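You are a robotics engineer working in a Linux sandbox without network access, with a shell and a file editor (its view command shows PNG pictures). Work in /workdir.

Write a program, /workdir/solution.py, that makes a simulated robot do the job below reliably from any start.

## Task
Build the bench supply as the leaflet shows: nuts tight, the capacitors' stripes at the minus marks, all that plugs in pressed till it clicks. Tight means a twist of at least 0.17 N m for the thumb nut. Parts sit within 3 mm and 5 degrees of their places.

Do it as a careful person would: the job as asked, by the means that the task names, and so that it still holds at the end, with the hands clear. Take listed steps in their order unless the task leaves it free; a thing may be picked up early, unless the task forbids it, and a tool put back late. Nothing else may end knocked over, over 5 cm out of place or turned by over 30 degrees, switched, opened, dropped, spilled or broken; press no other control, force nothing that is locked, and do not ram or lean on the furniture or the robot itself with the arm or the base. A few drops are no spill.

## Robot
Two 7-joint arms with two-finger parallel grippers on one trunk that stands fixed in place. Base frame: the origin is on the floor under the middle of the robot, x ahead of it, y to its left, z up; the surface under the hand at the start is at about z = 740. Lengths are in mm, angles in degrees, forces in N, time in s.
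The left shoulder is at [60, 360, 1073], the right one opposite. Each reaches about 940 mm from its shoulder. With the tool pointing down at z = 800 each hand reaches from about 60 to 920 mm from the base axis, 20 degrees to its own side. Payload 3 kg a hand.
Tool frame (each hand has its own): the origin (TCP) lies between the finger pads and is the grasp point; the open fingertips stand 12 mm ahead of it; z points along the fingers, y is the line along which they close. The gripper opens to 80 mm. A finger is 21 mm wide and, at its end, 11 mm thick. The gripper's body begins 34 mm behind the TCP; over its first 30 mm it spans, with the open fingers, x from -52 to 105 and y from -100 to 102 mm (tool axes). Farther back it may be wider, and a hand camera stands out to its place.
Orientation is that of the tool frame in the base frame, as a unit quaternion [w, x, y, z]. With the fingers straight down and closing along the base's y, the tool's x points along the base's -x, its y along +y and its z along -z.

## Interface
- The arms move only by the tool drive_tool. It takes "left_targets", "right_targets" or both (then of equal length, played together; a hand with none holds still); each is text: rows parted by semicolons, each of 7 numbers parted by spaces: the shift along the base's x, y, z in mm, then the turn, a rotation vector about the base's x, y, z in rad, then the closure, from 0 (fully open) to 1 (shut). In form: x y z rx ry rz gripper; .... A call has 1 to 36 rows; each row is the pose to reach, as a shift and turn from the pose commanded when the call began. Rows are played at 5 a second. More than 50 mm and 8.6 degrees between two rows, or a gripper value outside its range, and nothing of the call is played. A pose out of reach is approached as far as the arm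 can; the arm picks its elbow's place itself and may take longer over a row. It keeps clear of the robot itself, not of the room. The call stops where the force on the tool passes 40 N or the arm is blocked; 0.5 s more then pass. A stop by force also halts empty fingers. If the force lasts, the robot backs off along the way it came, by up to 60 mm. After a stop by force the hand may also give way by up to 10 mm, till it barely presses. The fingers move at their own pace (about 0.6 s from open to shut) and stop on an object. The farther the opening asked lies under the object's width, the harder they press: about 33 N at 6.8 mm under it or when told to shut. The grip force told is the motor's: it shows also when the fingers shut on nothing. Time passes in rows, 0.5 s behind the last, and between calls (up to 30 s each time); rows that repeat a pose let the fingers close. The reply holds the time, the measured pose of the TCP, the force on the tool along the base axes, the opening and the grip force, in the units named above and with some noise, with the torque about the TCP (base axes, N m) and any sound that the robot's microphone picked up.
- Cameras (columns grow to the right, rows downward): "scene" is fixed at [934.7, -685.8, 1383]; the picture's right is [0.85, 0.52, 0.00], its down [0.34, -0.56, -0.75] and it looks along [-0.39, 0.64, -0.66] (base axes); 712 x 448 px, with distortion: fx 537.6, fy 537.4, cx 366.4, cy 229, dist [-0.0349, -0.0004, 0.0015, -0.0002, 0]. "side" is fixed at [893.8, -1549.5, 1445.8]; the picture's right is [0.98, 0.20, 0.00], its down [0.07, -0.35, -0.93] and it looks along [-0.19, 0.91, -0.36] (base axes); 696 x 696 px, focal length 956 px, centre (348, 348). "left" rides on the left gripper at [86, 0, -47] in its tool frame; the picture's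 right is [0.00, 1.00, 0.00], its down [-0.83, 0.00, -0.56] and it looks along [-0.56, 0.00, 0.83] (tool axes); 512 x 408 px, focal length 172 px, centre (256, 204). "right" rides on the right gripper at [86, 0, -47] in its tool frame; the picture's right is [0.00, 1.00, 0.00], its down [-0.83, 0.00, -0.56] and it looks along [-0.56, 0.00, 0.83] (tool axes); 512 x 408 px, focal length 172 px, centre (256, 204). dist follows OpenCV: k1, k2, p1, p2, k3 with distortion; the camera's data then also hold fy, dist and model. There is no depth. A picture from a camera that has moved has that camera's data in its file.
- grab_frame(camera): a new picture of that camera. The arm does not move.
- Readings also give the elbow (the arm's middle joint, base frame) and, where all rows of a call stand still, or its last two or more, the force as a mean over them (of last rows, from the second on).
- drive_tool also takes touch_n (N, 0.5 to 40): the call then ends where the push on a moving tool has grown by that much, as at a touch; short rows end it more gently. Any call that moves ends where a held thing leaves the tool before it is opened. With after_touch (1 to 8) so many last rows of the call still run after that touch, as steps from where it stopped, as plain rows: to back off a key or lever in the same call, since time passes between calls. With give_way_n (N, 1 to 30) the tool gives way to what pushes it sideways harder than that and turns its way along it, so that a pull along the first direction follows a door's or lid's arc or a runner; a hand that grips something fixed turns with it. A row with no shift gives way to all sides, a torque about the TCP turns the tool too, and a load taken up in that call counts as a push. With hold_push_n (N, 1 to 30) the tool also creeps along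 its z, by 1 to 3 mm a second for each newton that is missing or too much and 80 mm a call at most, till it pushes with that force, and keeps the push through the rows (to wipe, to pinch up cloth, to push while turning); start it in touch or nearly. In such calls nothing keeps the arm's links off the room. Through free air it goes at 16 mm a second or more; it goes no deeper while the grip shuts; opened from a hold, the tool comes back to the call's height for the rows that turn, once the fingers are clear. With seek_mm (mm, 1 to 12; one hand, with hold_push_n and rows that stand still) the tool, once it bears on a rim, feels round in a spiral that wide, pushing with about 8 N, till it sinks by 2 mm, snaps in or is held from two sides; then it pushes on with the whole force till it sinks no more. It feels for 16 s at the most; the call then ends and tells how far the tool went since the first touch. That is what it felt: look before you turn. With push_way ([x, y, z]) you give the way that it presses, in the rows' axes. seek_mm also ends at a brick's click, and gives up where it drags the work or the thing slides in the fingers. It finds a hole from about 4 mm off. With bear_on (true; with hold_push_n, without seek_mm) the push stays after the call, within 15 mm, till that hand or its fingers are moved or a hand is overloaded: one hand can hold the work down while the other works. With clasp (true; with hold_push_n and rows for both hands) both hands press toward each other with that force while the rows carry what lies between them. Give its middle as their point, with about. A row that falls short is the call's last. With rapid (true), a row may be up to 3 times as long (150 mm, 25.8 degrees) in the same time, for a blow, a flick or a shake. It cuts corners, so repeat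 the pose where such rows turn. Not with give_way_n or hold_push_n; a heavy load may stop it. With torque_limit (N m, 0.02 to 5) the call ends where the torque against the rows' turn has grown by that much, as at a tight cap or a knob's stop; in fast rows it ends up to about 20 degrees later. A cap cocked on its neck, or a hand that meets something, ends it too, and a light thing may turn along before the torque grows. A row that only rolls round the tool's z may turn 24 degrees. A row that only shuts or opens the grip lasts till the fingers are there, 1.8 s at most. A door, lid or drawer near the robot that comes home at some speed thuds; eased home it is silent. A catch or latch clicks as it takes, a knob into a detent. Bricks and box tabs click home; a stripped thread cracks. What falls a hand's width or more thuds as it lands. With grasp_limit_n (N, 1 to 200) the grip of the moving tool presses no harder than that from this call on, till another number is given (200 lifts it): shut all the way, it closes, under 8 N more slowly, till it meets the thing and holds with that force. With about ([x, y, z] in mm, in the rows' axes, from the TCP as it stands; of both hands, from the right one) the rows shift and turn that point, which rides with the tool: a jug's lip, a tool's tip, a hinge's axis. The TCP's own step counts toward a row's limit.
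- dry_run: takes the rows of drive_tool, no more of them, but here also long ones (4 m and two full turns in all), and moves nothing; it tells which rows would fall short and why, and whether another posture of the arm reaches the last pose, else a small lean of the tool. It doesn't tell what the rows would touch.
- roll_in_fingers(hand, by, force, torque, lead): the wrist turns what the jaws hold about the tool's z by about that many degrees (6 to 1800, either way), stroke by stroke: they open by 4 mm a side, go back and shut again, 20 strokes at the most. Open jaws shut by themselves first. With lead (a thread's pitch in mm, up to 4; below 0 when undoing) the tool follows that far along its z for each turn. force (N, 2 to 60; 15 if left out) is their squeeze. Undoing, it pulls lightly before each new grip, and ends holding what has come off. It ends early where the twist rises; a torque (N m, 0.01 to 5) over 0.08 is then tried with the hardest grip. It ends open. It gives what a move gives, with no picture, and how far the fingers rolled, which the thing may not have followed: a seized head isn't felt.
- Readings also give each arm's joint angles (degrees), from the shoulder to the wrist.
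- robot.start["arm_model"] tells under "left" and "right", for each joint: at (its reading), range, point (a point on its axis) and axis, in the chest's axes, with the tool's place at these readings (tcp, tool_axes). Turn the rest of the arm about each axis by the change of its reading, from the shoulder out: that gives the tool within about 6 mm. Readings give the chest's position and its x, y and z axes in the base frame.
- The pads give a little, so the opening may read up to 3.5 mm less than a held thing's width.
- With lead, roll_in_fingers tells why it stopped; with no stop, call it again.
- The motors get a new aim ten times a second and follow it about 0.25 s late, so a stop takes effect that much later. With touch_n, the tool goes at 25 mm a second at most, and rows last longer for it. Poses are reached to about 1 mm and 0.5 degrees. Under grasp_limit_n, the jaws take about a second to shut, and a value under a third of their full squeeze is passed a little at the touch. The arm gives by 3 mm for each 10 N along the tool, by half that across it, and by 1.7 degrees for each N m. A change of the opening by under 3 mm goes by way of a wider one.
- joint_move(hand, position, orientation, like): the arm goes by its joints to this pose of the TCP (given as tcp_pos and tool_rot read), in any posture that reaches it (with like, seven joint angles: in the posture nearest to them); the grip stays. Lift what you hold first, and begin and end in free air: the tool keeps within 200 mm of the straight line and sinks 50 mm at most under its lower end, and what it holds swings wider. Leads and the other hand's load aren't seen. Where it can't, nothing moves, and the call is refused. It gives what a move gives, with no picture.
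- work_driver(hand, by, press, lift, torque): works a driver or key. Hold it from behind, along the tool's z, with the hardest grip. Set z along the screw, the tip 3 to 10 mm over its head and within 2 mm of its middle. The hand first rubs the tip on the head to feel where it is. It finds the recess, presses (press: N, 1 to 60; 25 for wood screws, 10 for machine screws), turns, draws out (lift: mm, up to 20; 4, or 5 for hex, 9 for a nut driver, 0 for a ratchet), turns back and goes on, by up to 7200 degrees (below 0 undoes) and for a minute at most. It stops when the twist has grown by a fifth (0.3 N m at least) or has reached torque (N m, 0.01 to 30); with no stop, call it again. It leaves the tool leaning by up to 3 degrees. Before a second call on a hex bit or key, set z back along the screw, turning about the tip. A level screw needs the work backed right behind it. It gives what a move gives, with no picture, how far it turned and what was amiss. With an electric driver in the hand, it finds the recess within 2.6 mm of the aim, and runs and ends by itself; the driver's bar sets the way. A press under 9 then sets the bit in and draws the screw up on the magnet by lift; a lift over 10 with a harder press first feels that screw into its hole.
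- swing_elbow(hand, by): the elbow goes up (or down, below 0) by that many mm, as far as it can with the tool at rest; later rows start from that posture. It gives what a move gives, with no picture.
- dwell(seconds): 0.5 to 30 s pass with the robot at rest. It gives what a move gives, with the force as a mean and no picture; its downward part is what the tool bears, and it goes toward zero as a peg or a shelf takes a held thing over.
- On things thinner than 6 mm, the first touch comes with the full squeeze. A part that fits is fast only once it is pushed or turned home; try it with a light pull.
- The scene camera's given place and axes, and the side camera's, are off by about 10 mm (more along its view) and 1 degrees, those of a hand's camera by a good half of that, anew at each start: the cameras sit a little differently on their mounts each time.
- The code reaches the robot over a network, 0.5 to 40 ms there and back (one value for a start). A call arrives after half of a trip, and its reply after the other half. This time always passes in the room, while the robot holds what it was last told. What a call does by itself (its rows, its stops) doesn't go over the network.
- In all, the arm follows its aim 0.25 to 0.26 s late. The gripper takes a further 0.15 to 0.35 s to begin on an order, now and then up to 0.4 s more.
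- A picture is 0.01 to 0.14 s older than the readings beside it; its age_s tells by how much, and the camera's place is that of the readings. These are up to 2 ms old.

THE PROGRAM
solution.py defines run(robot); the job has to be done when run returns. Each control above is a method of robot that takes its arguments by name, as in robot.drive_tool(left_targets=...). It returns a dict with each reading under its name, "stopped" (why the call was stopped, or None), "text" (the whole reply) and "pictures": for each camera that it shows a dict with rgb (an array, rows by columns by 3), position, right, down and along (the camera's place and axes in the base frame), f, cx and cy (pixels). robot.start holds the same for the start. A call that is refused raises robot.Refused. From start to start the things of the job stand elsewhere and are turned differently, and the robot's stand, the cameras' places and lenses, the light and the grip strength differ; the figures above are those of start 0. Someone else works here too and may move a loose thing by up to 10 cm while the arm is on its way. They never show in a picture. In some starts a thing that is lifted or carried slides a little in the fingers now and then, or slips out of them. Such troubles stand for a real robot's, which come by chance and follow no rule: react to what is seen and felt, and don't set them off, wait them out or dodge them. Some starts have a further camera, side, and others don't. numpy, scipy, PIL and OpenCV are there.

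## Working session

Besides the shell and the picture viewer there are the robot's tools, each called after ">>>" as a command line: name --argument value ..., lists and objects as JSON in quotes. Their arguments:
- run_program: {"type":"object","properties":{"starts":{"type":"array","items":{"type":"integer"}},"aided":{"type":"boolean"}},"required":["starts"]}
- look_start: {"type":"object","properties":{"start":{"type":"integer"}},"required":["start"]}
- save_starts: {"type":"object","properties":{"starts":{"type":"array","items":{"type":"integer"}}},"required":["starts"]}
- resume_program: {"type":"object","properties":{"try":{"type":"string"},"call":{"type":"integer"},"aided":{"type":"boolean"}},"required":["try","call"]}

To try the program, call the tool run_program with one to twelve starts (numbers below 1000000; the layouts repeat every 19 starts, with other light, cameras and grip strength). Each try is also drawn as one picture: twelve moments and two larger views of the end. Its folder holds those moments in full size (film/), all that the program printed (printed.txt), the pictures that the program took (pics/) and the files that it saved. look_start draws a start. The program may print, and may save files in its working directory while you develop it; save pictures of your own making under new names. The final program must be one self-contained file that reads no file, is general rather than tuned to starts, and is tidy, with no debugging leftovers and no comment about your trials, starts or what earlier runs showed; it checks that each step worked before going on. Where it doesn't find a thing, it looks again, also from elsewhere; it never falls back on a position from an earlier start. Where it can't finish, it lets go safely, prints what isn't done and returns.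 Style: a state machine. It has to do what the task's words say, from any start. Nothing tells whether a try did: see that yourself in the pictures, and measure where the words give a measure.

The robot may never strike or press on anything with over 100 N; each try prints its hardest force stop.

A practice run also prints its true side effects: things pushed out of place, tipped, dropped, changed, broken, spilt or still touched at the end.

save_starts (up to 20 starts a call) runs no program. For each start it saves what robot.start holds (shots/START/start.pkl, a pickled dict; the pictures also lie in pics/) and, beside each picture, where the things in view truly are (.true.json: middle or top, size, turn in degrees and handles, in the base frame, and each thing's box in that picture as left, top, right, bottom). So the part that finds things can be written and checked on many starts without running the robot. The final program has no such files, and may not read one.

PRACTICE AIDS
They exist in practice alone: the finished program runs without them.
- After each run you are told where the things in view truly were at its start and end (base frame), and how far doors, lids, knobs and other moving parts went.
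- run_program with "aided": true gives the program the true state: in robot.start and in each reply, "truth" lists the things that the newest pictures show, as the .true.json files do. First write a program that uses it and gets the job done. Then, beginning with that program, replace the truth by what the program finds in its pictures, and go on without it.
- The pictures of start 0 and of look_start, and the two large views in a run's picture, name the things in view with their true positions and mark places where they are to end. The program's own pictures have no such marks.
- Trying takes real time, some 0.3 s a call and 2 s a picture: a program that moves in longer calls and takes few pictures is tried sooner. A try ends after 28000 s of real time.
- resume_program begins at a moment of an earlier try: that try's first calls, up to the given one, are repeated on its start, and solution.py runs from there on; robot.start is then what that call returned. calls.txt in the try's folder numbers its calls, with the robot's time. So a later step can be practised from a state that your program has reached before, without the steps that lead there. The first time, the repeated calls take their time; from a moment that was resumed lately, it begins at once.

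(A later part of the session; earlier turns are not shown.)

```bash
cd /workdir && cat src/h_plan.py
```

```text
# ---------------------------------------------------------------- the leaflet's steps

class Fixing(Enum):
    REST = "stands loose on the bench"
    RACK = "stands in its rack"
    STACK = "slides into its place"
    SCREW = "is screwed down a stud"
    PLUG = "is pressed in till it clicks"
    CLIP = "is let go just short of its seat and pushed home"


@dataclass(eq=False)
class Step:
    """A part's seat on its base, how far above the seat it begins to enter, and what holds it there."""
    number: int
    kind: Kind
    base: Kind
    seat: np.ndarray
    entry: float
    fixing: Fixing

    @property
    def any_turn(self):
        return self.kind.period == 0 and self.kind is not CAPACITOR

    @property
    def clicks(self):
        return self.fixing in (Fixing.PLUG, Fixing.CLIP)

    @property
    def detour(self):
        return self.fixing in (Fixing.REST, Fixing.RACK)


def leaflet_steps():
    return [
        *[Step(2, SPACER, CHASSIS, shift(*at, 9), 33, Fixing.STACK) for at in SHORT_STUDS],
        Step(2, RING, CHASSIS, shift(*TALL_STUD, 10), 59, Fixing.STACK),
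        Step(3, BOARD, CHASSIS, shift(-37, -43, 23), 19, Fixing.STACK),
        Step(3, DISC, CHASSIS, shift(*TALL_STUD, 40), 29, Fixing.STACK),
        *[Step(4, NUT, CHASSIS, shift(*at, 25), 17, Fixing.SCREW) for at in SHORT_STUDS],
        Step(4, NUT, CHASSIS, shift(*TALL_STUD, 52), 17, Fixing.SCREW),
        *[Step(5, CAPACITOR, BOARD, shift(x, 0, 10), 7, Fixing.PLUG) for x in SOCKETS[1:3]],
        Step(6, RELAY, BOARD, shift(SOCKETS[3], 0, 10), 7, Fixing.PLUG),
        Step(6, RECTIFIER, BOARD, shift(SOCKETS[0], 0, 10), 7, Fixing.PLUG),
        Step(7, FUSE, CHASSIS, shift(*FUSE_HOLDER, 43), 27, Fixing.PLUG),
        Step(7, SINK, CHASSIS, shift(*SINK_SEAT, 17), 7, Fixing.PLUG),
        Step(7, FAN, CHASSIS, shift(*FAN_SLOT, 9), 13, Fixing.STACK),
        Step(8, PANEL, CHASSIS, shift(101, 0, 9), 8, Fixing.PLUG),
        Step(9, METER, PANEL, shift(*WINDOW, 27), 16, Fixing.CLIP),
        Step(10, RED_KNOB, PANEL, shift(*SHAFTS[0], 46), 11, Fixing.CLIP),
        Step(10, BLUE_KNOB, PANEL, shift(*SHAFTS[1], 46), 11, Fixing.CLIP),
    ]


# ---------------------------------------------------------------- taking hold

@dataclass
class Grasp:
    """The tool's pose on a part that it holds, the part's width there, and what speaks against it.

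    With a skew the hand comes at that angle to the part, which turns as the fingers shut.
    """
    pose: np.ndarray
    width: float
    cost: float
    skew: float = 0.0
    tumbled: bool = False

    @property
    def approach(self):
        return placed(*self.pose[:3, 3], self.skew) @ shift(*-self.pose[:3, 3]) @ self.pose

    @property
    def span(self):
        return self.width + 41 * abs(math.sin(math.radians(self.skew)))


ROUND, ACROSS, ALONG = range(0, 360, 10), (0, 180), (90, -90)
STEEP, FLAT = (0, -10, 10, -17, 17, -24, 24, -31, -38, -45), (-38, -45, -52, -59)


def from_above(tip, width, yaws=ROUND, at=(0, 0), leans=STEEP, cost=0.0, skew=0.0):
    """Grasps of a standing part, with the fingertips reaching down to the height tip."""
    return [Grasp(shift(*at, tip + tip_depth(lean)) @ pointing_down(yaw, lean), width, cost + 0.006 * abs(lean), skew)
            for lean in leans for yaw in yaws]


KNOB_GRASPS = from_above(3, 20.2) + from_above(8, 20.2, cost=0.1)
GRASPS = {
    SPACER: from_above(3, 14) + from_above(7, 14, cost=0.15),
    RING: from_above(19.5, 58.4, leans=(0,)),
    DISC: from_above(5, 17.4),
    BOARD: from_above(3.5, 20, ALONG, (-78, -25), (0, 10, -10)),
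    NUT: from_above(9.5, 24),
    CAPACITOR: from_above(15, 21.8) + from_above(24, 21.8, cost=0.1),
    RELAY: from_above(5, 25.6, ACROSS),
    RECTIFIER: from_above(3, 21.4, ACROSS),
    SINK: from_above(24, 49.8, ACROSS),
    FUSE: from_above(2.5, 16.4),
    FAN: from_above(24, 12, ALONG) + from_above(24, 41, ACROSS) + from_above(29, 41, ACROSS, leans=FLAT, cost=0.05)
    + [grasp for yaw in ALONG for skew in (0, -12, 12, -24, 24)
       for grasp in from_above(27, 12, (yaw,), (0, yaw / 10), FLAT, 0.1, skew)],
    PANEL: from_above(36, 56.4, ALONG, (0, -10)) + from_above(45, 43, ACROSS, (0, -28.2), cost=0.05)
    + from_above(34, 19, ACROSS, (0, 60.6), cost=0.5),
    METER: [grasp for tip, cost in ((18.5, 0), (22, 0.15)) for width, yaws in ((42.7, ALONG), (37, ACROSS))
            for grasp in from_above(tip, width, yaws, cost=cost)],
    RED_KNOB: KNOB_GRASPS,
    BLUE_KNOB: KNOB_GRASPS,
}
PUSH_SPOTS = {PANEL: [(*SHAFTS[0], 56), (27, -28, 42.8), (-27, -28, 42.8)]}
BENCH_LEANS = (0, -15, 15, -30, 25, -39, 31, -46, 36, -53)


def hand_depth(lean):
    """How high the TCP has to stay above the bench at this lean."""
    return max(tip_depth(lean) + 1.5, 8 - carry(pointing_down(0, lean), HAND_CORNERS)[:, 2].min())


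def upright_grid(xs, zs):
    return np.array([(x, 0, z) for x in xs for z in zs])


def tumbled_grasps(kind, pose):
    """Grasps across the body of a part that is not upright; turning the hand about its y then rights the part."""
    body, full_bite = kind.solids[0], min(2 + 0.25 * kind.span, 10)
    fall = math.degrees(math.atan2(pose[2, 1], pose[2, 0]))
    for yaw, length, width in body.sections(fall):
        x, y, z = (pose @ turn("z", yaw))[2, :3]
        if abs(y) > 0.37 or width > 66:
            continue
        tilt, skin = math.degrees(math.atan2(x, z)), carry(turn("z", -yaw), kind.skin)
        face = upright_grid(np.linspace(-length / 2, length / 2, 1 + int(length / 4)), np.linspace(body.low, body.high, 12))
        places = upright_grid(np.arange(-length / 2 - 20, length / 2 + 20, 1.5), np.arange(body.low - 20, body.high + 20, 1.5))

        def spare_height(tilt, lean):
            up = turn("y", tilt)[:3, 2]
            return places @ up - (skin @ up).min() - hand_depth(lean)

        for pick_lean in BENCH_LEANS:
            lean = wrap(pick_lean - tilt)
            end_lean, axes = np.clip(lean, -46, 31), pointing_down(0, lean)[:3, :3]
            across, _, deep = np.moveaxis((face @ axes)[None] - (places @ axes)[:, None], -1, 0)
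            bite = np.min([10.5 - np.abs(across), 12 - deep, deep + 8], axis=0).max(1).clip(None, full_bite)
            spare = spare_height(tilt, pick_lean), spare_height(end_lean - lean, end_lean)
            worth = bite + 0.3 * spare[1].clip(None, 0) + 0.05 * np.minimum(*spare).clip(0, 6)
            worth[(spare[0] < 0) | (bite < 3) | (places @ axes[:, 2] > (skin @ axes[:, 2]).min() + 26)] = -np.inf
            best = worth.argmax()
            if worth[best] > 0:
                yield Grasp(turn("z", yaw) @ shift(*places[best]) @ pointing_down(0, lean), width,
                            0.003 * abs(pick_lean) + 0.5 * abs(y) + 0.5 * (1 - bite[best] / full_bite), tumbled=True)


def grasps_for(kind, pose):
    return (GRASPS[kind] if tilt_of(pose) < 25 else []) + ([] if upright(pose) else list(tumbled_grasps(kind, pose)))


def tipped(kind, pose, axis):
    """The pose on the bench that a part tips into about this axis when it is let go; in doubt, the worse one."""
    points, angles = carry(pose, kind.skin), np.radians(np.arange(-120, 121, 3))
    middle = points.mean(0)
    ups = np.outer(np.cos(angles), UP) + np.outer(np.sin(angles), np.cross(UP, axis))
    heights, ends = ((middle - points) @ ups.T).max(0), []
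    for i in (38, 42):
        while 0 < i < 80 and heights[i] > heights[i - 1:i + 2].min():
            i += heights[i - 1:i + 2].argmin() - 1
        ends.append(shift(*middle[:2], TABLE + heights[i]) @ spin(angles[i] * axis) @ shift(*-middle) @ pose)
    return levelled(kind, max(ends, key=tilt_of))


# ---------------------------------------------------------------- planning

DETOUR_COST = 0.25


@dataclass
class Hold:
    """A pose of the hand on a part: how comfortable it is, up to 1, and how wide the fingers can open."""
    stance: np.ndarray
    ease: float
    opening: float


@dataclass
class Plan:
    """One way to carry a part to the seat of a step."""
    score: float
    step: Step
    arm: Arm
    thing: Thing
    grasp: Grasp
    pick: Hold
    end: Hold
    failures: int = 0

    @property
    def approach(self):
        return self.thing.pose @ self.grasp.approach


def best_first(entries):
    """Yields plans, the best first. An entry is a score and a plan, or the most to hope for and more entries."""
    queue, order = [], itertools.count()
    while True:
        for score, entry in entries:
            heapq.heappush(queue, (-score, next(order), entry))
        if not queue:
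            return
        entries = heapq.heappop(queue)[2]
        if isinstance(entries, Plan):
            yield entries
            entries = ()


class Planner:
    """Finds ways to bring one thing to the seat of a step, or to a place from which that is easier."""

    def __init__(self, bench, arms, thing, step):
        self.bench, self.arms, self.thing, self.kind, self.step = bench, arms, thing, thing.kind, step
        self.obstacles, self.holds = bench.obstacles(thing), {}

    def hold(self, arm, tool, width):
        """The hand at this pose round something so wide; None if it is out of reach or would touch anything."""
        key = arm.side, width, tuple(tool.round(2).ravel())
        if key not in self.holds:
            reach, options = arm.comfort(tool), []
            for play in (6, 4, 2.5) if reach > 0 else ():
                room = self.bench.room(arm, tool, width + 2 * play, self.obstacles, 10.0)
                if room > 1:
                    options.append((min(reach, (room - 1) / 7) - 0.04 * (6 - play), width + 2 * play))
                if not -3 < room < 8:
                    break
            self.holds[key] = Hold(arm.stance(tool), *max(options)) if options else None
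        return self.holds[key]

    def entries(self, pose, ends):
        """Entries for best_first, from the thing at this pose. ends gives groups of steps, and their cost, for a grasp."""
        for grasp, arm in itertools.product(grasps_for(self.kind, pose), self.arms):
            cost = grasp.cost + 0.03 * (arm is not self.arms[0])
            yield 1 - cost, self.take(arm, grasp, pose, cost, ends)

    def take(self, arm, grasp, pose, cost, ends):
        pick = self.hold(arm, pose @ grasp.approach, grasp.span)
        for more, steps in ends(grasp) if pick else ():
            yield pick.ease - cost - more, self.bring(arm, grasp, pick, cost + more, steps)

    def bring(self, arm, grasp, pick, cost, steps):
        for step in steps:
            end = self.hold(arm, self.bench.seat(step) @ grasp.pose, grasp.width)
            if end:
                effort = steps_for(pick.stance - arm.stance(arm.pose), 40) + steps_for(end.stance - pick.stance, 40)
                score = min(pick.ease, end.ease) + 0.1 * (pick.ease + end.ease - 2) - cost - 0.002 * effort
                yield score, Plan(score, step, arm, self.thing, grasp, pick, end)

    def in_seat(self, grasp):
        """The step with each turn that the part may have. Only parts with pins go in with the hand lying flat."""
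        lean, step = heading_of(grasp.pose)[1], self.step
        if -60 < lean < 45 and not (grasp.tumbled and abs(lean) > 25 and not self.kind.pins):
            yaws = range(0, 360, 20) if step.any_turn else (0,)
            yield 0, (replace(step, seat=step.seat @ turn("z", yaw)) for yaw in yaws)

    def aside(self, grasp):
        """The steps that put the part into a hole of its rack, or on a free spot as upright as may be."""
        kind, own_lean = self.kind, heading_of(grasp.pose)[1]
        rise = max(tip_depth(own_lean) + 2 - grasp.pose[2, 3], 0)
        if -60 < own_lean < 45 and rise < kind.pins - 4:
            yaws = range(0, 360, 20) if self.step.any_turn else (0, 180)
            yield 0.003 * abs(own_lean), self.detours(self.free_holes, yaws, shift(z=rise), Fixing.RACK, kind.pins - rise)
        for lean in (own_lean, *(BENCH_LEANS if grasp.tumbled and abs(own_lean) > 25 else ())):
            if -60 < lean < 40:
                pose = pointing_down(0, lean) @ inverse(grasp.pose)
                height = max(-carry(pose, kind.skin)[:, 2].min(), hand_depth(lean))
                pose = shift(*-carry(pose, kind.middle)[:2], height) @ pose
                after = raised(tipped(kind, pose, np.array([0, 1, 0])), -TABLE)
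                fall = carry(pose, kind.middle)[2] - carry(after, kind.middle)[2]
                cost = 0.003 * abs(lean) + 0.03 * abs(fall) + tilt_of(after) / 60
                yield cost, self.detours(self.free_spots, range(0, 360, 30), pose, Fixing.REST, 0)

    def detours(self, places, yaws, pose, fixing, entry):
        back = inverse(self.bench.chassis.pose)
        for place, yaw in itertools.product(places, yaws):
            yield Step(self.step.number, self.kind, CHASSIS, back @ place @ turn("z", yaw) @ pose, entry, fixing)

    @cached_property
    def free_spots(self):
        return [shift(*spot) for spot in self.bench.free_spots(self.thing)]

    @cached_property
    def free_holes(self):
        return [hole.pose for hole in self.bench.holes if hole.kind is self.kind
                and all(distance(hole.pose, thing.pose) > 8 for thing in self.bench.others(self.thing))]

    def direct(self):
        return self.entries(self.thing.pose, self.in_seat)

    def onward(self, grasp):
        yield from self.in_seat(grasp)
        if grasp.tumbled:
            yield from ((cost + DETOUR_COST, steps) for cost, steps in self.aside(grasp))

    def roundabout(self):
        """Plans that first put the thing aside, the best first, judged also by how it can go on from there."""
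        found = {}
        for plan in itertools.islice(best_first(self.entries(self.thing.pose, self.aside)), 300):
            after = self.bench.seat(plan.step)
            if plan.step.fixing is Fixing.REST:
                after = tipped(self.kind, after, (after @ plan.grasp.pose)[:3, 1])
            key = round(tilt_of(after) / 30), round(plan.end.stance[3] / 60), plan.arm.side
            if key not in found and len(found) < 10:
                following = next(best_first(self.entries(after, self.onward)), None)
                score = min(plan.score + tilt_of(after) / 60, following.score if following else -5)
                found[key] = replace(plan, score=score + 0.05 * plan.score - DETOUR_COST)
        return sorted(found.values(), key=lambda plan: -plan.score)

    def put_down(self, arm, grasp):
        """The best plan to put aside the thing that is in the hand, or None."""
        pick = Hold(arm.stance(arm.pose), 1, arm.opening)
        return next(best_first((1 - cost, self.bring(arm, grasp, pick, cost, steps))
                               for cost, steps in self.aside(grasp)), None)

    def fingertips(self):
        """An arm and its pose with the shut fingertips on top of the thing, or None."""
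        top = max(self.kind.solids, key=lambda solid: solid.high)
        spots = PUSH_SPOTS.get(self.kind, [(*top.at, top.high)])
        for (x, y, z), lean, arm in itertools.product(spots, (0, -17, -31), self.arms):
            tools = [self.thing.pose @ grasp.pose for grasp in from_above(z, 0, at=(x, y), leans=(lean,))]
            tools = [tool for tool in tools if self.hold(arm, tool, 0) and self.hold(arm, tool, 0).ease > 0.2]
            if tools:
                return arm, max(tools, key=lambda tool: self.hold(arm, tool, 0).ease - angle(tool, arm.pose) / 360)
        return None


def viewpoints(bench, arm, target, height):
    """The poses from which this hand can look at the target from about this height, in the order of their yaws."""
    obstacles, tools = bench.obstacles(), []
    for yaw in range(0, 360, 20):
        options = (shift(*target + rise * UP) @ pointing_down(yaw, lean) @ shift(-30, 0, -height)
                   for rise in (0, 25, 50) for lean in (0, -20, 20, -35))
        tools += itertools.islice((tool for tool in options if arm.comfort(tool) > 0.5
                                   and bench.room(arm, tool, 80.0, obstacles, 15.0) > 14), 1)
    return sorted(tools, key=lambda tool: arm.stance(tool)[3])
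```

```bash
cd /workdir && cat src/i_job.py; cat dev/hook.py dev/trace.py dev/mk.py
```

```text
# ---------------------------------------------------------------- the job

# Where each hand's camera looks from, in the chassis's frame: x, y, z, yaw from that frame's y, and lean.
VIEWPOINTS = {
    "right": ((190, 60, 190, -90, 0), (200, 90, 200, -50, 10), (230, -80, 250, 0, 0), (250, -210, 170, 0, 0),
              (170, -70, 210, 0, 25), (50, 20, 220, 0, -15), (100, -40, 190, 60, 0), (200, 130, 200, 140, -15),
              (310, 100, 210, 140, -25)),
    "left": ((-230, -120, 250, 0, 0), (-255, -130, 170, 0, 0), (-145, -72, 190, 0, 25), (-5, -60, 190, 0, 0),
             (-60, 90, 220, 0, -20), (-195, 50, 170, 0, 0), (-275, 30, 190, -60, 0), (-145, 10, 190, -90, 0),
             (-145, 110, 190, -130, 0))}
MOST_SETBACKS = 12
TIGHT = 0.25
# How far above its seat a part may still be when it has gone in.
SEATED = {Fixing.RACK: 1.5, Fixing.STACK: 1.5, Fixing.SCREW: 8, Fixing.CLIP: 6, Fixing.PLUG: -math.inf}


class State(Enum):
    SURVEY = "survey"
    CHOOSE = "choose"
    LOCATE = "locate"
    PICK = "pick"
    CARRY = "carry"
    INSERT = "insert"
    FASTEN = "fasten"
    RELEASE = "release"
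    PRESS = "press"
    CHECK = "check"
    RECOVER = "recover"
    LET_GO = "let_go"
    FINISH = "finish"
    DONE = "done"


class Job:
    """The state machine. Each state is a method that returns the next state or raises Trouble."""

    def __init__(self, robot):
        self.robot, self.sounds = robot, []
        self.arms = [Arm(robot, side, self.sounds) for side in ("right", "left")]
        self.todo, self.blocked, self.plugged, self.setbacks = leaflet_steps(), [], [], 0
        self.bench = self.plan = self.located = None

    @property
    def arm(self):
        """The arm in use; the other one waits at its home."""
        return self.arms[0]

    def run(self):
        state = State.SURVEY
        while state is not State.DONE:
            try:
                state = getattr(self, state.value)()
            except (Trouble, self.robot.Refused) as trouble:
                print(f"{state.value}: {trouble}")
                if isinstance(trouble, Slip):
                    self.part_is_loose()
                self.setbacks += 1
                state = {State.RECOVER: State.LET_GO, State.LET_GO: State.FINISH,
                         State.FINISH: State.DONE}.get(state, State.RECOVER)

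    # -------- states

    def survey(self):
        """Finds the chassis, then looks all round it with each hand, which also calibrates the cameras."""
        glimpses = [] if self.setbacks else [arm.view(self.robot.start) for arm in self.arms]
        for arm in self.arms:
            arm.glide(arm.home)
        bench = Bench(Thing(CHASSIS, find_chassis(itertools.chain(glimpses, self.overviews()))))
        views, points = [], []
        for arm in self.arms:
            self.use(arm)
            own = [self.look_from(bench.chassis.pose, *viewpoint) for viewpoint in VIEWPOINTS[arm.side]]
            points.append(self.calibrate(own, bench.chassis))
            views += own
        bench.chassis.pose = fit(CHASSIS, bench.chassis.pose, views)[0]
        bench.leaflet = find_leaflet(np.vstack(points), bench.chassis.pose[:3, 3])
        bench.take_stock(views)
        self.bench = bench
        return State.CHOOSE

    def choose(self):
        """Plans the next step. A part that has tumbled, or is awkward to bring in one go, is first put aside."""
        self.plan = None
        if not self.todo or self.setbacks > MOST_SETBACKS:
            return State.FINISH
        if self.bench is None:
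            return State.SURVEY
        if self.bench.missing():
            return State.LOCATE
        step = self.todo[0]
        things = self.bench.loose(step.kind)
        if self.located in things:
            things = [self.located]
            if step.fixing is Fixing.STACK and self.sits(self.located.pose, step):
                return self.tick_off(self.located)
        planners = [Planner(self.bench, self.arms, thing, step) for thing in things]
        plans = self.feasible(best_first(entry for planner in planners for entry in planner.direct()))
        if not plans or plans[0].score < 0.4:
            plans += self.feasible(planners[0].roundabout())
        if not plans:
            self.blocked = []
            self.bench.lose(things[0])
            raise Trouble(f"there is no way to take the {step.kind.name}")
        self.plan = max(plans, key=lambda plan: plan.score)
        return State.PICK

    def locate(self):
        """Looks for a part that has been moved or has fallen, from all round each place where it may be."""
        bench = self.bench
        kind = bench.missing()[0]
        for target in bench.hiding_places(kind):
            views = self.look_round(target, kind)
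            pose, sureness = find_anyhow(kind, views, target, 90, bench.things)
            middle = carry(pose, kind.middle)
            if sureness > 0.3 and (sureness < SURE or np.linalg.norm((middle - target)[:2]) > 35):
                views = self.look_round(middle - 10 * UP, kind)
                pose, sureness = find_anyhow(kind, views, middle, 30, bench.things)
            self.located = bench.found(kind, pose, views) if sureness > SURE else None
            if self.located:
                return State.CHOOSE
        print(f"the {kind.name} is not to be found")
        return State.FINISH

    def pick(self):
        """Looks at the part from close by, takes it and lifts it."""
        plan, thing = self.plan, self.plan.thing
        self.use(plan.arm)
        arm = self.arm
        arm.closure = closure_for(plan.pick.opening)
        self.travel(drawn_back(plan.approach, 45))
        if thing is not self.located:
            pose, sureness = judge(thing.kind, thing.pose, [arm.look()], self.bench.others(thing))
            if sureness < 0.3:
                raise Trouble(f"the {thing.kind.name} is no longer where it was")
            thing.pose = pose
        if not all(any(arm.glide(drawn_back(plan.approach, height), stride=stride, touch_n=5) for _ in range(2))
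                   for height, stride in ((4, 8), (0, 3))):
            self.blocked.append(plan.approach)
            raise Trouble(f"something is in the way to the {thing.kind.name}")
        arm.set_opening(0, grasp_limit_n=200)
        if not self.grips():
            raise Trouble(f"the fingers did not get the {thing.kind.name}")
        x, _, z = (inverse(arm.pose) @ thing.pose @ plan.grasp.pose)[:3, 3]
        arm.held = shift(x, 0, z) @ inverse(plan.grasp.pose)
        if not arm.glide(raised(arm.pose, 8 + thing.kind.pins * upright(thing.pose)), stride=5, touch_n=15):
            arm.held = None
            raise Trouble(f"the {thing.kind.name} did not come up")
        return State.CARRY

    def carry(self):
        """Brings the part over its seat and looks at both."""
        step = self.plan.step
        self.travel(raised(self.goal(), step.entry + (12 if step.detour else 20)))
        view = self.arm.look()
        self.check_hold(view)
        if not step.detour:
            self.check_base(view)
        return State.INSERT

    def insert(self):
        """Lowers the part into its seat. Where it lands on a rim it is set down anew, then felt in."""
        arm, step, snaps = self.arm, self.plan.step, self.sounds.count("snap")
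        floor = 3.5 if step.fixing is Fixing.CLIP else -4

        def seated():
            return self.sounds.count("snap") > snaps or self.height() < SEATED[step.fixing]

        def short_of(depth):
            return not seated() and self.height() > step.entry - depth

        for attempt in range(3):
            for height, stride in ((8, 6), (4, 2), (1.5, 2))[attempt > 0:]:
                arm.glide(raised(self.goal(), step.entry + height), stride=stride, touch_n=4 + 11 * (attempt > 0))
            arm.glide(raised(self.goal(), floor), stride=2, touch_n=4)
            if step.fixing is Fixing.REST:
                return State.RELEASE
            if self.height() > step.entry + 8:
                break
            for force in (8, 13, 19):
                if force == 13 and attempt > 0 and short_of(4):
                    arm.seek()
                if seated() or force > 8 and short_of(1.5):
                    break
                arm.press(force, self.height() - floor + (force / 2 if floor < 0 else 0))
            deep = step.fixing is not Fixing.PLUG and self.height() < min(step.entry - 4, SEATED[step.fixing] + 6)
            if self.grips() and (seated() or deep):
                return State.FASTEN if step.fixing is Fixing.SCREW else State.RELEASE
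        raise Trouble(f"the {step.kind.name} did not go in")

    def fasten(self):
        """Spins the nut down with a light grip, stroke by stroke, then tightens it with a hard one."""
        arm, seat = self.arm, self.bench.seat(self.plan.step)
        height, snug = np.clip(self.height(), 0, 7), False
        seat[:2, 3] = (arm.pose @ arm.held)[:2, 3]
        self.plan.thing.pose, arm.held = seat, None
        for _ in range(20):
            start = shift(*seat[:3, 3] + (height + 23) * UP) @ pointing_down(0)
            start = start @ turn("z", -arm.easy_yaw(start) - 140)
            arm.set_opening(33)
            if not arm.drive(arm.line(arm.pose, start, turning=22), rapid=True):
                raise Trouble("the hand cannot turn round the nut")
            arm.set_opening(0, grasp_limit_n=200 if snug else 12)
            if not self.grips():
                raise Trouble("the nut is not on its stud")
            angles = np.arange(2, 61, 2) if snug else np.arange(22, 287, 22)
            arm.drive([arm.pose @ shift(z=a / 360) @ turn("z", a) for a in angles], torque_limit=TIGHT if snug else 0.1)
            resisted = "torque grew" in arm.text
            if snug and resisted:
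                return State.RELEASE
            height, snug = max(height - angles[-1] / 360, 0), resisted
        raise Trouble("the nut does not get tight")

    def release(self):
        """Lets go and draws the hand up."""
        arm, plan, step = self.arm, self.plan, self.plan.step
        plan.thing.pose = arm.pose @ arm.held if step.fixing is Fixing.REST else self.bench.seat(step)
        self.open_and_rise(plan.end.opening)
        if step.detour:
            self.setbacks += 1
            plan.thing.pose = levelled(step.kind, plan.thing.pose)
            if plan.grasp.tumbled or plan.thing is self.located or step.kind.pins:
                self.bench.lose(plan.thing)
            return State.CHOOSE
        return State.PRESS if self.unlatched() else State.CHECK

    def press(self):
        """Pushes on what is plugged in, the latest first, till every catch has been heard to take."""
        for thing in [self.plan.thing] * self.plan.step.clicks + self.plugged[::-1]:
            found = Planner(self.bench, self.arms, thing, None).fingertips()
            if found:
                self.use(found[0])
                arm, tool = found
                arm.closure = 1.0
                self.travel(raised(tool, 20))
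                arm.glide(raised(tool, 6), stride=5, touch_n=4)
                for force in (4, 9, 15):
                    if self.unlatched():
                        arm.press(force, arm.pose[2, 3] - tool[2, 3] + 2 + force / 2)
                arm.glide(raised(arm.pose, 30), stride=10)
            if not self.unlatched():
                break
        return State.CHECK

    def check(self):
        """Looks whether the part sits where it should, unless a click or a tight thread has told so."""
        step, thing = self.plan.step, self.plan.thing
        if step.clicks and "snap" not in self.sounds:
            raise Trouble(f"the {thing.kind.name} has not clicked")
        if step.fixing is Fixing.STACK or self.unlatched():
            pose, sureness = judge(thing.kind, thing.pose, [self.arm.look()], self.bench.others(thing))
            if sureness < 0.3 or not self.sits(pose, step):
                raise Trouble(f"the {thing.kind.name} is not seen in its place")
        if self.unlatched():
            print(f"not done: a catch let go in step {step.number} and has not clicked again")
        return self.tick_off(thing)

    def recover(self):
        """After trouble, a part in the hand is tried once more and then put aside; any other is looked for anew."""
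        arm, plan = self.arm, self.plan
        if plan is None:
            return State.CHOOSE
        if arm.held is None or not self.grips():
            return State.LET_GO
        plan.failures += 1
        if plan.failures > 1:
            aside = not plan.step.detour and Planner(self.bench, self.arms, plan.thing, plan.step).put_down(arm, plan.grasp)
            if not aside:
                return State.LET_GO
            self.plan, self.located = aside, plan.thing
        arm.glide(raised(arm.pose, 8), stride=3, touch_n=15)
        return State.CARRY

    def let_go(self):
        """Sets down what may be in the hand, and notes the part as one to look for."""
        arm = self.arm
        if arm.held is not None and self.grips():
            arm.glide(raised(arm.pose, TABLE + 10 - arm.pose[2, 3]), stride=3, touch_n=4)
        self.part_is_loose()
        self.bench.lose(self.plan.thing)
        self.open_and_rise(self.plan.pick.opening)
        return State.CHOOSE

    def finish(self):
        """Tells what is not done, and takes the hand away."""
        for step in self.todo:
            print(f"not done: step {step.number}, the {step.kind.name} that {step.fixing.value}")
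        self.travel(self.arm.home)
        return State.DONE

    # -------- keeping track

    def tick_off(self, thing):
        step = self.todo.pop(0)
        thing.base = self.bench.all(step.base)[0]
        self.plugged += [thing] * step.clicks
        self.located, self.blocked, self.setbacks = None, [], 0
        self.sounds.clear()
        return State.CHOOSE

    def part_is_loose(self):
        if self.arm.held is not None:
            self.plan.thing.pose, self.arm.held = self.arm.pose @ self.arm.held, None

    def sits(self, pose, step):
        """Whether a part at this pose is in the seat of the step."""
        seat = self.bench.seat(step)
        askew = 0 if step.any_turn else wrap(yaw_of(pose) - yaw_of(seat), step.kind.period or 360)
        return distance(pose, seat) < 2.8 and tilt_of(pose) < 3 and abs(askew) < 4.5

    def goal(self):
        """The tool's pose at which the part in hand sits in its seat."""
        return self.bench.seat(self.plan.step) @ inverse(self.arm.held)

    def height(self):
        """How far the part in hand is above its seat."""
        return self.arm.pose[2, 3] - self.goal()[2, 3]

    def unlatched(self):
        """Whether, by the sounds of this step, a catch is open that should be shut."""
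        return self.sounds.count("snap") - self.sounds.count("pop") < self.plan.step.clicks

    def grips(self):
        return self.arm.closure == 1 and -4 < self.arm.opening - self.plan.grasp.width < 3

    # -------- moving

    def use(self, arm):
        """Only one arm is over the bench at a time."""
        if arm is not self.arm:
            self.travel(self.arm.home)
            self.arms = self.arms[::-1]

    def travel(self, goal):
        arm = self.arm
        load = () if arm.held is None else (self.plan.thing, arm.held)
        rows = self.bench.route(arm, goal, *load) if self.bench else arm.line(arm.pose, goal)
        if not arm.drive(rows + rows[-1:]):
            raise Trouble("the arm was stopped on its way")

    def open_and_rise(self, opening):
        arm = self.arm
        arm.held = None
        arm.set_opening(opening)
        arm.glide(drawn_back(arm.pose, 10), stride=5)
        arm.glide(drawn_back(arm.pose, 30))

    def feasible(self, plans):
        """A list with the first of the plans that the arm can really follow, or an empty one."""
        tried = []
        for plan in plans:
            end = self.bench.seat(plan.step) @ plan.grasp.pose
            if (any(distance(plan.approach, pose) < 6 and angle(plan.approach, pose) < 12 for pose in self.blocked)
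                    or any(angle(plan.approach, a) < 5 and angle(end, b) < 60 for a, b in tried)):
                continue
            tried.append((plan.approach, end))
            over, above = raised(plan.approach, 70), raised(end, 70)
            self.use(plan.arm)
            if plan.arm.reaches([over, plan.approach, over, above, end]):
                return [plan]
            if len(tried) > 25:
                break
        return []

    # -------- looking

    def look_from(self, frame, x, y, z, yaw, lean):
        """A picture with the camera at this place in the frame, facing yaw from the frame's y."""
        self.arm.glide(frame @ shift(x, y, z) @ pointing_down(90 + yaw, lean) @ shift(*-CAMERA))
        return self.arm.look()

    def overviews(self):
        """Pictures from high above the bench, one after the other."""
        for y, yaw in itertools.product((0, -200, 200), (-45, -90)):
            yield self.look_from(shift(z=TABLE), 450, y, 330, yaw, 0)

    def look_round(self, target, kind):
        """Up to four pictures of the target from all round, high enough to clear a part of this kind."""
        choices = [(arm, viewpoints(self.bench, arm, target, 42 + 1.5 * min(kind.span, 35))) for arm in self.arms]
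        arm, tools = max(choices, key=lambda choice: min(len(choice[1]), 13))
        self.use(arm)
        tools = [tools[i] for i in sorted({int(share * len(tools)) for share in (0.1, 0.37, 0.63, 0.9)}) if tools]
        if tools and arm.stance(arm.pose)[3] > np.mean([arm.stance(tool)[3] for tool in tools]):
            tools.reverse()
        arm.closure, views = 0.0, []
        for tool in tools:
            arm.drive(self.bench.route(arm, tool) + [tool])
            views.append(arm.look())
        return views or [arm.look()]

    def calibrate(self, views, chassis):
        """Learns the mount and the colour cast of the camera in use; returns the points found on the way."""
        arm = self.arm
        for view in views:
            view.remount(np.eye(4))
            view.bench_colour = np.zeros(3)
        mount, points = calibrate(views)
        for view in views:
            view.remount(mount)
        chassis.pose = fit(CHASSIS, chassis.pose, views, reaches=(8, 6, 4, 3, 2))[0]
        arm.mount = mount @ refine_mount(views, chassis)
        for view in views:
            view.remount(arm.mount)
        around = np.vstack([rectangle((300 + gap, 190 + gap), 0)[:, :3] for gap in (0, 20, 40)])
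        arm.bench_colour = np.median(colour_of(carry(chassis.pose, around), views, [chassis])[0], axis=0)
        for view in views:
            view.bench_colour = arm.bench_colour
        return points

    def check_hold(self, view):
        """Sees whether the part has slid or turned in the fingers."""
        arm, plan, thing = self.arm, self.plan, self.plan.thing
        if not self.grips():
            raise Slip(f"the {thing.kind.name} is no longer in the fingers")
        others, believed = self.bench.others(thing), arm.pose @ arm.held
        down = arm.pose[:3, :3] @ -plan.approach[2, :3]
        slid = [shift(*slide * down) @ believed for slide in (0, 3, 6)]
        pose, share = max((fit(thing.kind, pose, [view], others, (0.3, 0.3, 2, 0, 0, 0), reaches=(3, 2, 1.5))
                           for pose in slid), key=lambda entry: entry[1])
        slide = (pose - believed)[:3, 3] @ down
        pose = shift(*slide * down) @ believed if abs(slide) > 1.5 else believed
        turned, better = fit(thing.kind, pose, [view], others, (2, 0.3, 2, 0, 4, 2), arm.pose, reaches=(4, 3, 2, 1.5))
        thing.pose = turned if better > share + (0 if plan.grasp.tumbled else 0.2) else pose
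        arm.held = inverse(arm.pose) @ thing.pose

    def check_base(self, view):
        """Sees where the chassis stands now, and the board or panel on it if the part is to go there."""
        bench, arm = self.bench, self.arm
        pose, share = fit(CHASSIS, bench.chassis.pose, [view], bench.others(bench.chassis))
        if share < 0.35:
            arm.glide(raised(arm.pose, 120), stride=25)
            bench.move(bench.chassis, find_chassis([arm.look()]))
            raise Trouble("the chassis was not where it had been")
        bench.move(bench.chassis, pose)
        base = bench.all(self.plan.step.base)[0]
        if base is not bench.chassis:
            bench.move(base, fit(base.kind, base.pose, [view], bench.others(base), (1, 1, 0, 0, 0, 0.6))[0])


def run(robot):
    Job(robot).run()
import pickle, time, os
def log(*a): print(*a,file=open('log.txt','a'))
def fmt(T): return '[%.1f %.1f %.1f | yaw %.1f tilt %.1f]'%(T[0,3],T[1,3],T[2,3]-TABLE,yaw_of(T if T[2,2]>0 else T@turn('y',180)),tilt_of(T if T[2,2]>0 else T@turn('y',180)))
import re
class Spy:
    def __init__(s,r): s.r=r;s.start=r.start;s.Refused=r.Refused;s.n=0;s.t=0;s.truth=r.start.get('truth')
    def __getattr__(s,k):
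        f=getattr(s.r,k)
        def g(**kw):
            rep=f(**kw)
            if k!='dry_run': s.n+=1
            s.t=rep.get('time',s.t)
            if rep.get('truth'): s.truth=rep['truth']
            if k=='grab_frame': return rep
            h=kw.get('hand') or ('left' if 'left_targets' in kw else 'right' if 'right_targets' in kw else None)
            o={a:b for a,b in kw.items() if not a.endswith('targets') and a!='hand'}
            ex=[l for l in rep['text'].split('\n') if not re.match(r'(time|left|right|chest)[ _:]',l)]
            rows=kw.get(f'{h}_targets','').split(';')
            if h and 'time' in rep:
                print(h,rep[h+'_tcp_pos'],rep[h+'_tool_rot'],rep[h+'_joint angles'],rep[h+'_elbow'],file=open('joints.txt','a'))
                p=rep[h+'_tcp_pos'];log('   #%d t=%.0f %s %s n=%d last=%s %s -> %.1f %.1f %.1f F%s M%s op %.1f g %.0f %s'%(s.n,rep['time'],k[:5],h[0],len(rows),[round(float(v),1) for v in rows[-1].split()[:3]],o or '',p[0],p[1],p[2]-TABLE,rep[h+'_wrist_force'],rep[h+'_moment'],rep[h+'_opening'],rep[h+'_grasp_force'],' / '.join(ex)))
            else: log('   #%d'%s.n,k,o,rep['text'].replace('\n',' / ')[:400])
            return rep
        return g
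_look=Arm.look;_cnt=[0]
def _look2(self):
    v=_look(self);_cnt[0]+=1;v.name='w%03d_%s'%(_cnt[0],self.side)
    pickle.dump(dict(rgb=v.rgb,told=v.told,tool=v.tool,opening=v.opening,pose=v.pose,f=v.focal,bench=v.bench_colour,truth=self.robot.truth if hasattr(self.robot,'n') else None),open(v.name+'.pkl','wb'));log('   look',v.name);return v
Arm.look=_look2
def overlay(v,things,name=None,others=(),k=4):
    px=np.vstack([edge_pixels(v,t.kind,t.pose,[o for o in list(things)+list(others) if o is not t])[1] for t in things])
    if not len(px): return
    lo=np.maximum(px.min(0)-14,0).astype(int);hi=(px.max(0)+14).astype(int);k=min(500/(hi-lo)[0],400/(hi-lo)[1])
    im=cv2.resize(v.rgb[lo[1]:hi[1],lo[0]:hi[0],::-1],None,fx=k,fy=k,interpolation=cv2.INTER_CUBIC)
    for a in px: cv2.circle(im,tuple(((a-lo+.5)*k-.5).round().astype(int).tolist()),1,(255,0,255),-1)
    im=im[::-1,::-1].copy()
    if name: cv2.putText(im,name,(3,14),0,.5,(0,255,255),1);cv2.imwrite('o_%s.png'%name,im)
    return im
def B(u,w,z): return np.array([(u+w)*.70711,(w-u)*.70711,z])
TR={'supply chassis':('CHASSIS',0),'ring transformer':('RING',0),'clamp disc':('DISC',0),'board spacer':('SPACER',0),'regulator board':('BOARD',12),'cooling fan':('FAN',0),'thumb nut':('NUT',0),'smoothing capacitor':('CAPACITOR',11),'square rectifier':('RECTIFIER',11),'cube relay':('RELAY',32),'fuse carrier':('FUSE',32),'heat sink':('SINK',32)}
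def from_truth(tr): return [Thing(globals()[TR[t['name']][0]],placed(*t['centre'][:2],TABLE+TR[t['name']][1],t['yaw'])) for t in tr if t['name'] in TR]
def dump_state(j,f):
    b=j.bench;pickle.dump(dict(key=j.robot.start['left_tcp_pos'],things=[(t.kind.name,t.pose,b.things.index(t.base) if t.base else None) for t in b.things],leaflet=b.leaflet,outline=b.outline,holes=[(t.kind.name,t.pose) for t in b.holes],seen={k.name:p for k,p in b.last_seen.items()},mounts={a.side:a.mount for a in j.arms},colours={a.side:a.bench_colour for a in j.arms},todo=len(j.todo),arm=j.arm.side,plugged=[b.things.index(t) for t in j.plugged],sounds=list(j.sounds)),open(f,'wb'))
def load_state(j,S):
    K={v.name:v for v in globals().values() if isinstance(v,Kind)};T=[Thing(K[n],p) for n,p,_ in S['things']]
    for t,(_,_,i) in zip(T,S['things']): t.base=None if i is None else T[i]
    b=j.bench=Bench(T[0]);b.things=T;b.leaflet=S['leaflet'];b.outline=S['outline'];b.holes=[Thing(K[n],p) for n,p in S['holes']];b.last_seen={K[n]:p for n,p in S['seen'].items()};j.todo=j.todo[len(j.todo)-S['todo']:]
    j.plugged=[T[i] for i in S['plugged']];j.sounds+=S['sounds']
    for a in j.arms: a.mount=S['mounts'][a.side];a.bench_colour=S['colours'][a.side]
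    j.arms.sort(key=lambda a:a.side!=S['arm'])
def plan_text(j,p):
    g=p.grasp;return '%s %s %s score %.2f ease %.2f/%.2f w %.0f skew %d z %.0f lean %.0f->%.0f bank %.0f yaw %.0f->%.0f open %d/%d cost %.2f %s'%(p.thing.kind.name,p.step.fixing.name,p.arm.side,p.score,p.pick.ease,p.end.ease,g.width,g.skew,g.pose[2,3],p.pick.stance[4],p.end.stance[4],p.pick.stance[5],p.pick.stance[3],p.end.stance[3],round(p.pick.opening),round(p.end.opening),g.cost,fmt2(p.thing.pose))
def fmt2(T): return '[%.1f %.1f %.1f | yaw %.1f tilt %.1f]'%(T[0,3],T[1,3],T[2,3]-TABLE,yaw_of(T),tilt_of(T))
def _wrap_state(name):
    f=getattr(Job,name)
    def g(self,*a):
        t0=time.process_time()
        if self.robot.t>globals().get('CAP',1500) and name=='choose': log('!! CAP');return State.FINISH
        log('>>',name,self.todo[0].kind.name if self.todo else '')
        try: r=f(self,*a)
        except Exception as e: log('!! TROUBLE',name,repr(e));raise
        if name in('choose','recover') and self.plan and r in(State.PICK,State.CARRY): log('plan',plan_text(self,self.plan),'cpu %.0f'%(time.process_time()-t0))
        if name=='survey':
            log('stock',[(t.kind.name,fmt(t.pose)) for t in self.bench.things if t.base is None],'missing',[k.name for k in self.bench.missing()],'cpu %.0f'%(time.process_time()-t0),'call',self.robot.n)
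        if name=='locate' and self.located: log('judge located',self.located.kind.name,fmt2(self.located.pose))
        if name in('survey','check'): dump_state(self,'st_%03d.pkl'%self.robot.n)
        return r
    setattr(Job,name,g)
for _s in State:
    if _s is not State.DONE: _wrap_state(_s.value)
import sys
_fit=fit
def fit(kind,pose,views,others=(),freedom=None,axes=None,**k):
    p,q=_fit(kind,pose,views,others,freedom,axes,**k);who=sys._getframe(1).f_code.co_name
    if who.startswith('check') or who=='<genexpr>' and sys._getframe(2).f_code.co_name=='check_hold':
        A=axes if axes is not None else pose;d=(carry(p,kind.middle)-carry(pose,kind.middle))@A[:3,:3];r=np.degrees(twist(pose,p))@A[:3,:3]
        log('fit',who.replace('<genexpr>','check_slid'),kind.name,d.round(1),r.round(1),'%.2f'%q)
    return p,q
_judge=judge
def judge(kind,pose,views,others):
    p,q=_judge(kind,pose,views,others);who=sys._getframe(1).f_code.co_name
    if who in('pick','check'): log('judge',who,kind.name,(inverse(pose)@p)[:3,3].round(1),'%.1f'%wrap(yaw_of(p)-yaw_of(pose)),'%.2f'%q)
    return p,q
_anyhow=find_anyhow
def find_anyhow(kind,views,target,reach,others):
    t0=time.process_time();p,q=_anyhow(kind,views,target,reach,others);log('judge anyhow',kind.name,[v.name[:4] for v in views],target.round(),reach,fmt2(p),carry(p,kind.middle).round(),'%.2f'%q,'cpu %.0f'%(time.process_time()-t0))
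    pickle.dump(dict(kind=kind.name,views=[v.name for v in views],target=target,reach=reach,things=[(t.kind.name,t.pose) for t in others],pose=p,q=q),open('any_%s.pkl'%views[0].name[:4],'wb'));return p,q
_drive=Arm.drive;_job=[None]
def _drive2(self,*a,**k):
    r=_drive(self,*a,**k);j=_job[0]
    if j and self.held is not None and j.plan and ('touch_n' in k or 'hold_push_n' in k):
        S=j.bench.seat(j.plan.step);e=self.pose@self.held;log('      err',((e-S)[:3,3]@turn('z',yaw_of(j.bench.chassis.pose))[:3,:3]).round(1),(np.degrees(twist(S,e))@S[:3,:3]).round(1))
    return r
Arm.drive=_drive2
def make_job(robot):
    j=_job[0]=Job(Spy(robot))
    near=[S for S in globals().get('STATES',[]) if np.linalg.norm(np.array(S['key'])-robot.start['left_tcp_pos'])<2 or robot.start['time']>1]
    if near:
        load_state(j,near[0]);j.survey=lambda:State.CHOOSE
        if robot.start['time']<1:
            for a in j.arms: a.glide(a.home)
    return j
_hp=Bench.hiding_places
Bench.hiding_places=lambda s,k:_hp(s,k)[:globals().get('PLACES',6)]
def run(robot):
    j=make_job(robot);j.run();log('END',len(j.todo),j.sounds)
import sys,glob,base64,zlib,pickle,re
s=''.join(open(f).read() for f in sorted(glob.glob('/workdir/src/*.py')))
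S=[]
for a in sys.argv[1:]:
    if a.endswith('.pkl'):
        d=pickle.load(open(a,'rb'))
        if 'key' not in d: d['key']=pickle.load(open('/workdir/shots/%s/start.pkl'%re.search(r'start(\d+)',a)[1],'rb'))['left_tcp_pos']
        S.append(d)
    else: s+='\n'+open(f'/workdir/dev/{a}.py').read()
if S: s+='\nimport base64,zlib,pickle\nSTATES=pickle.loads(zlib.decompress(base64.b64decode(%r)))\n'%base64.b64encode(zlib.compress(pickle.dumps(S)))
open('/workdir/solution.py','w').write(s.rstrip()+'\n')
```

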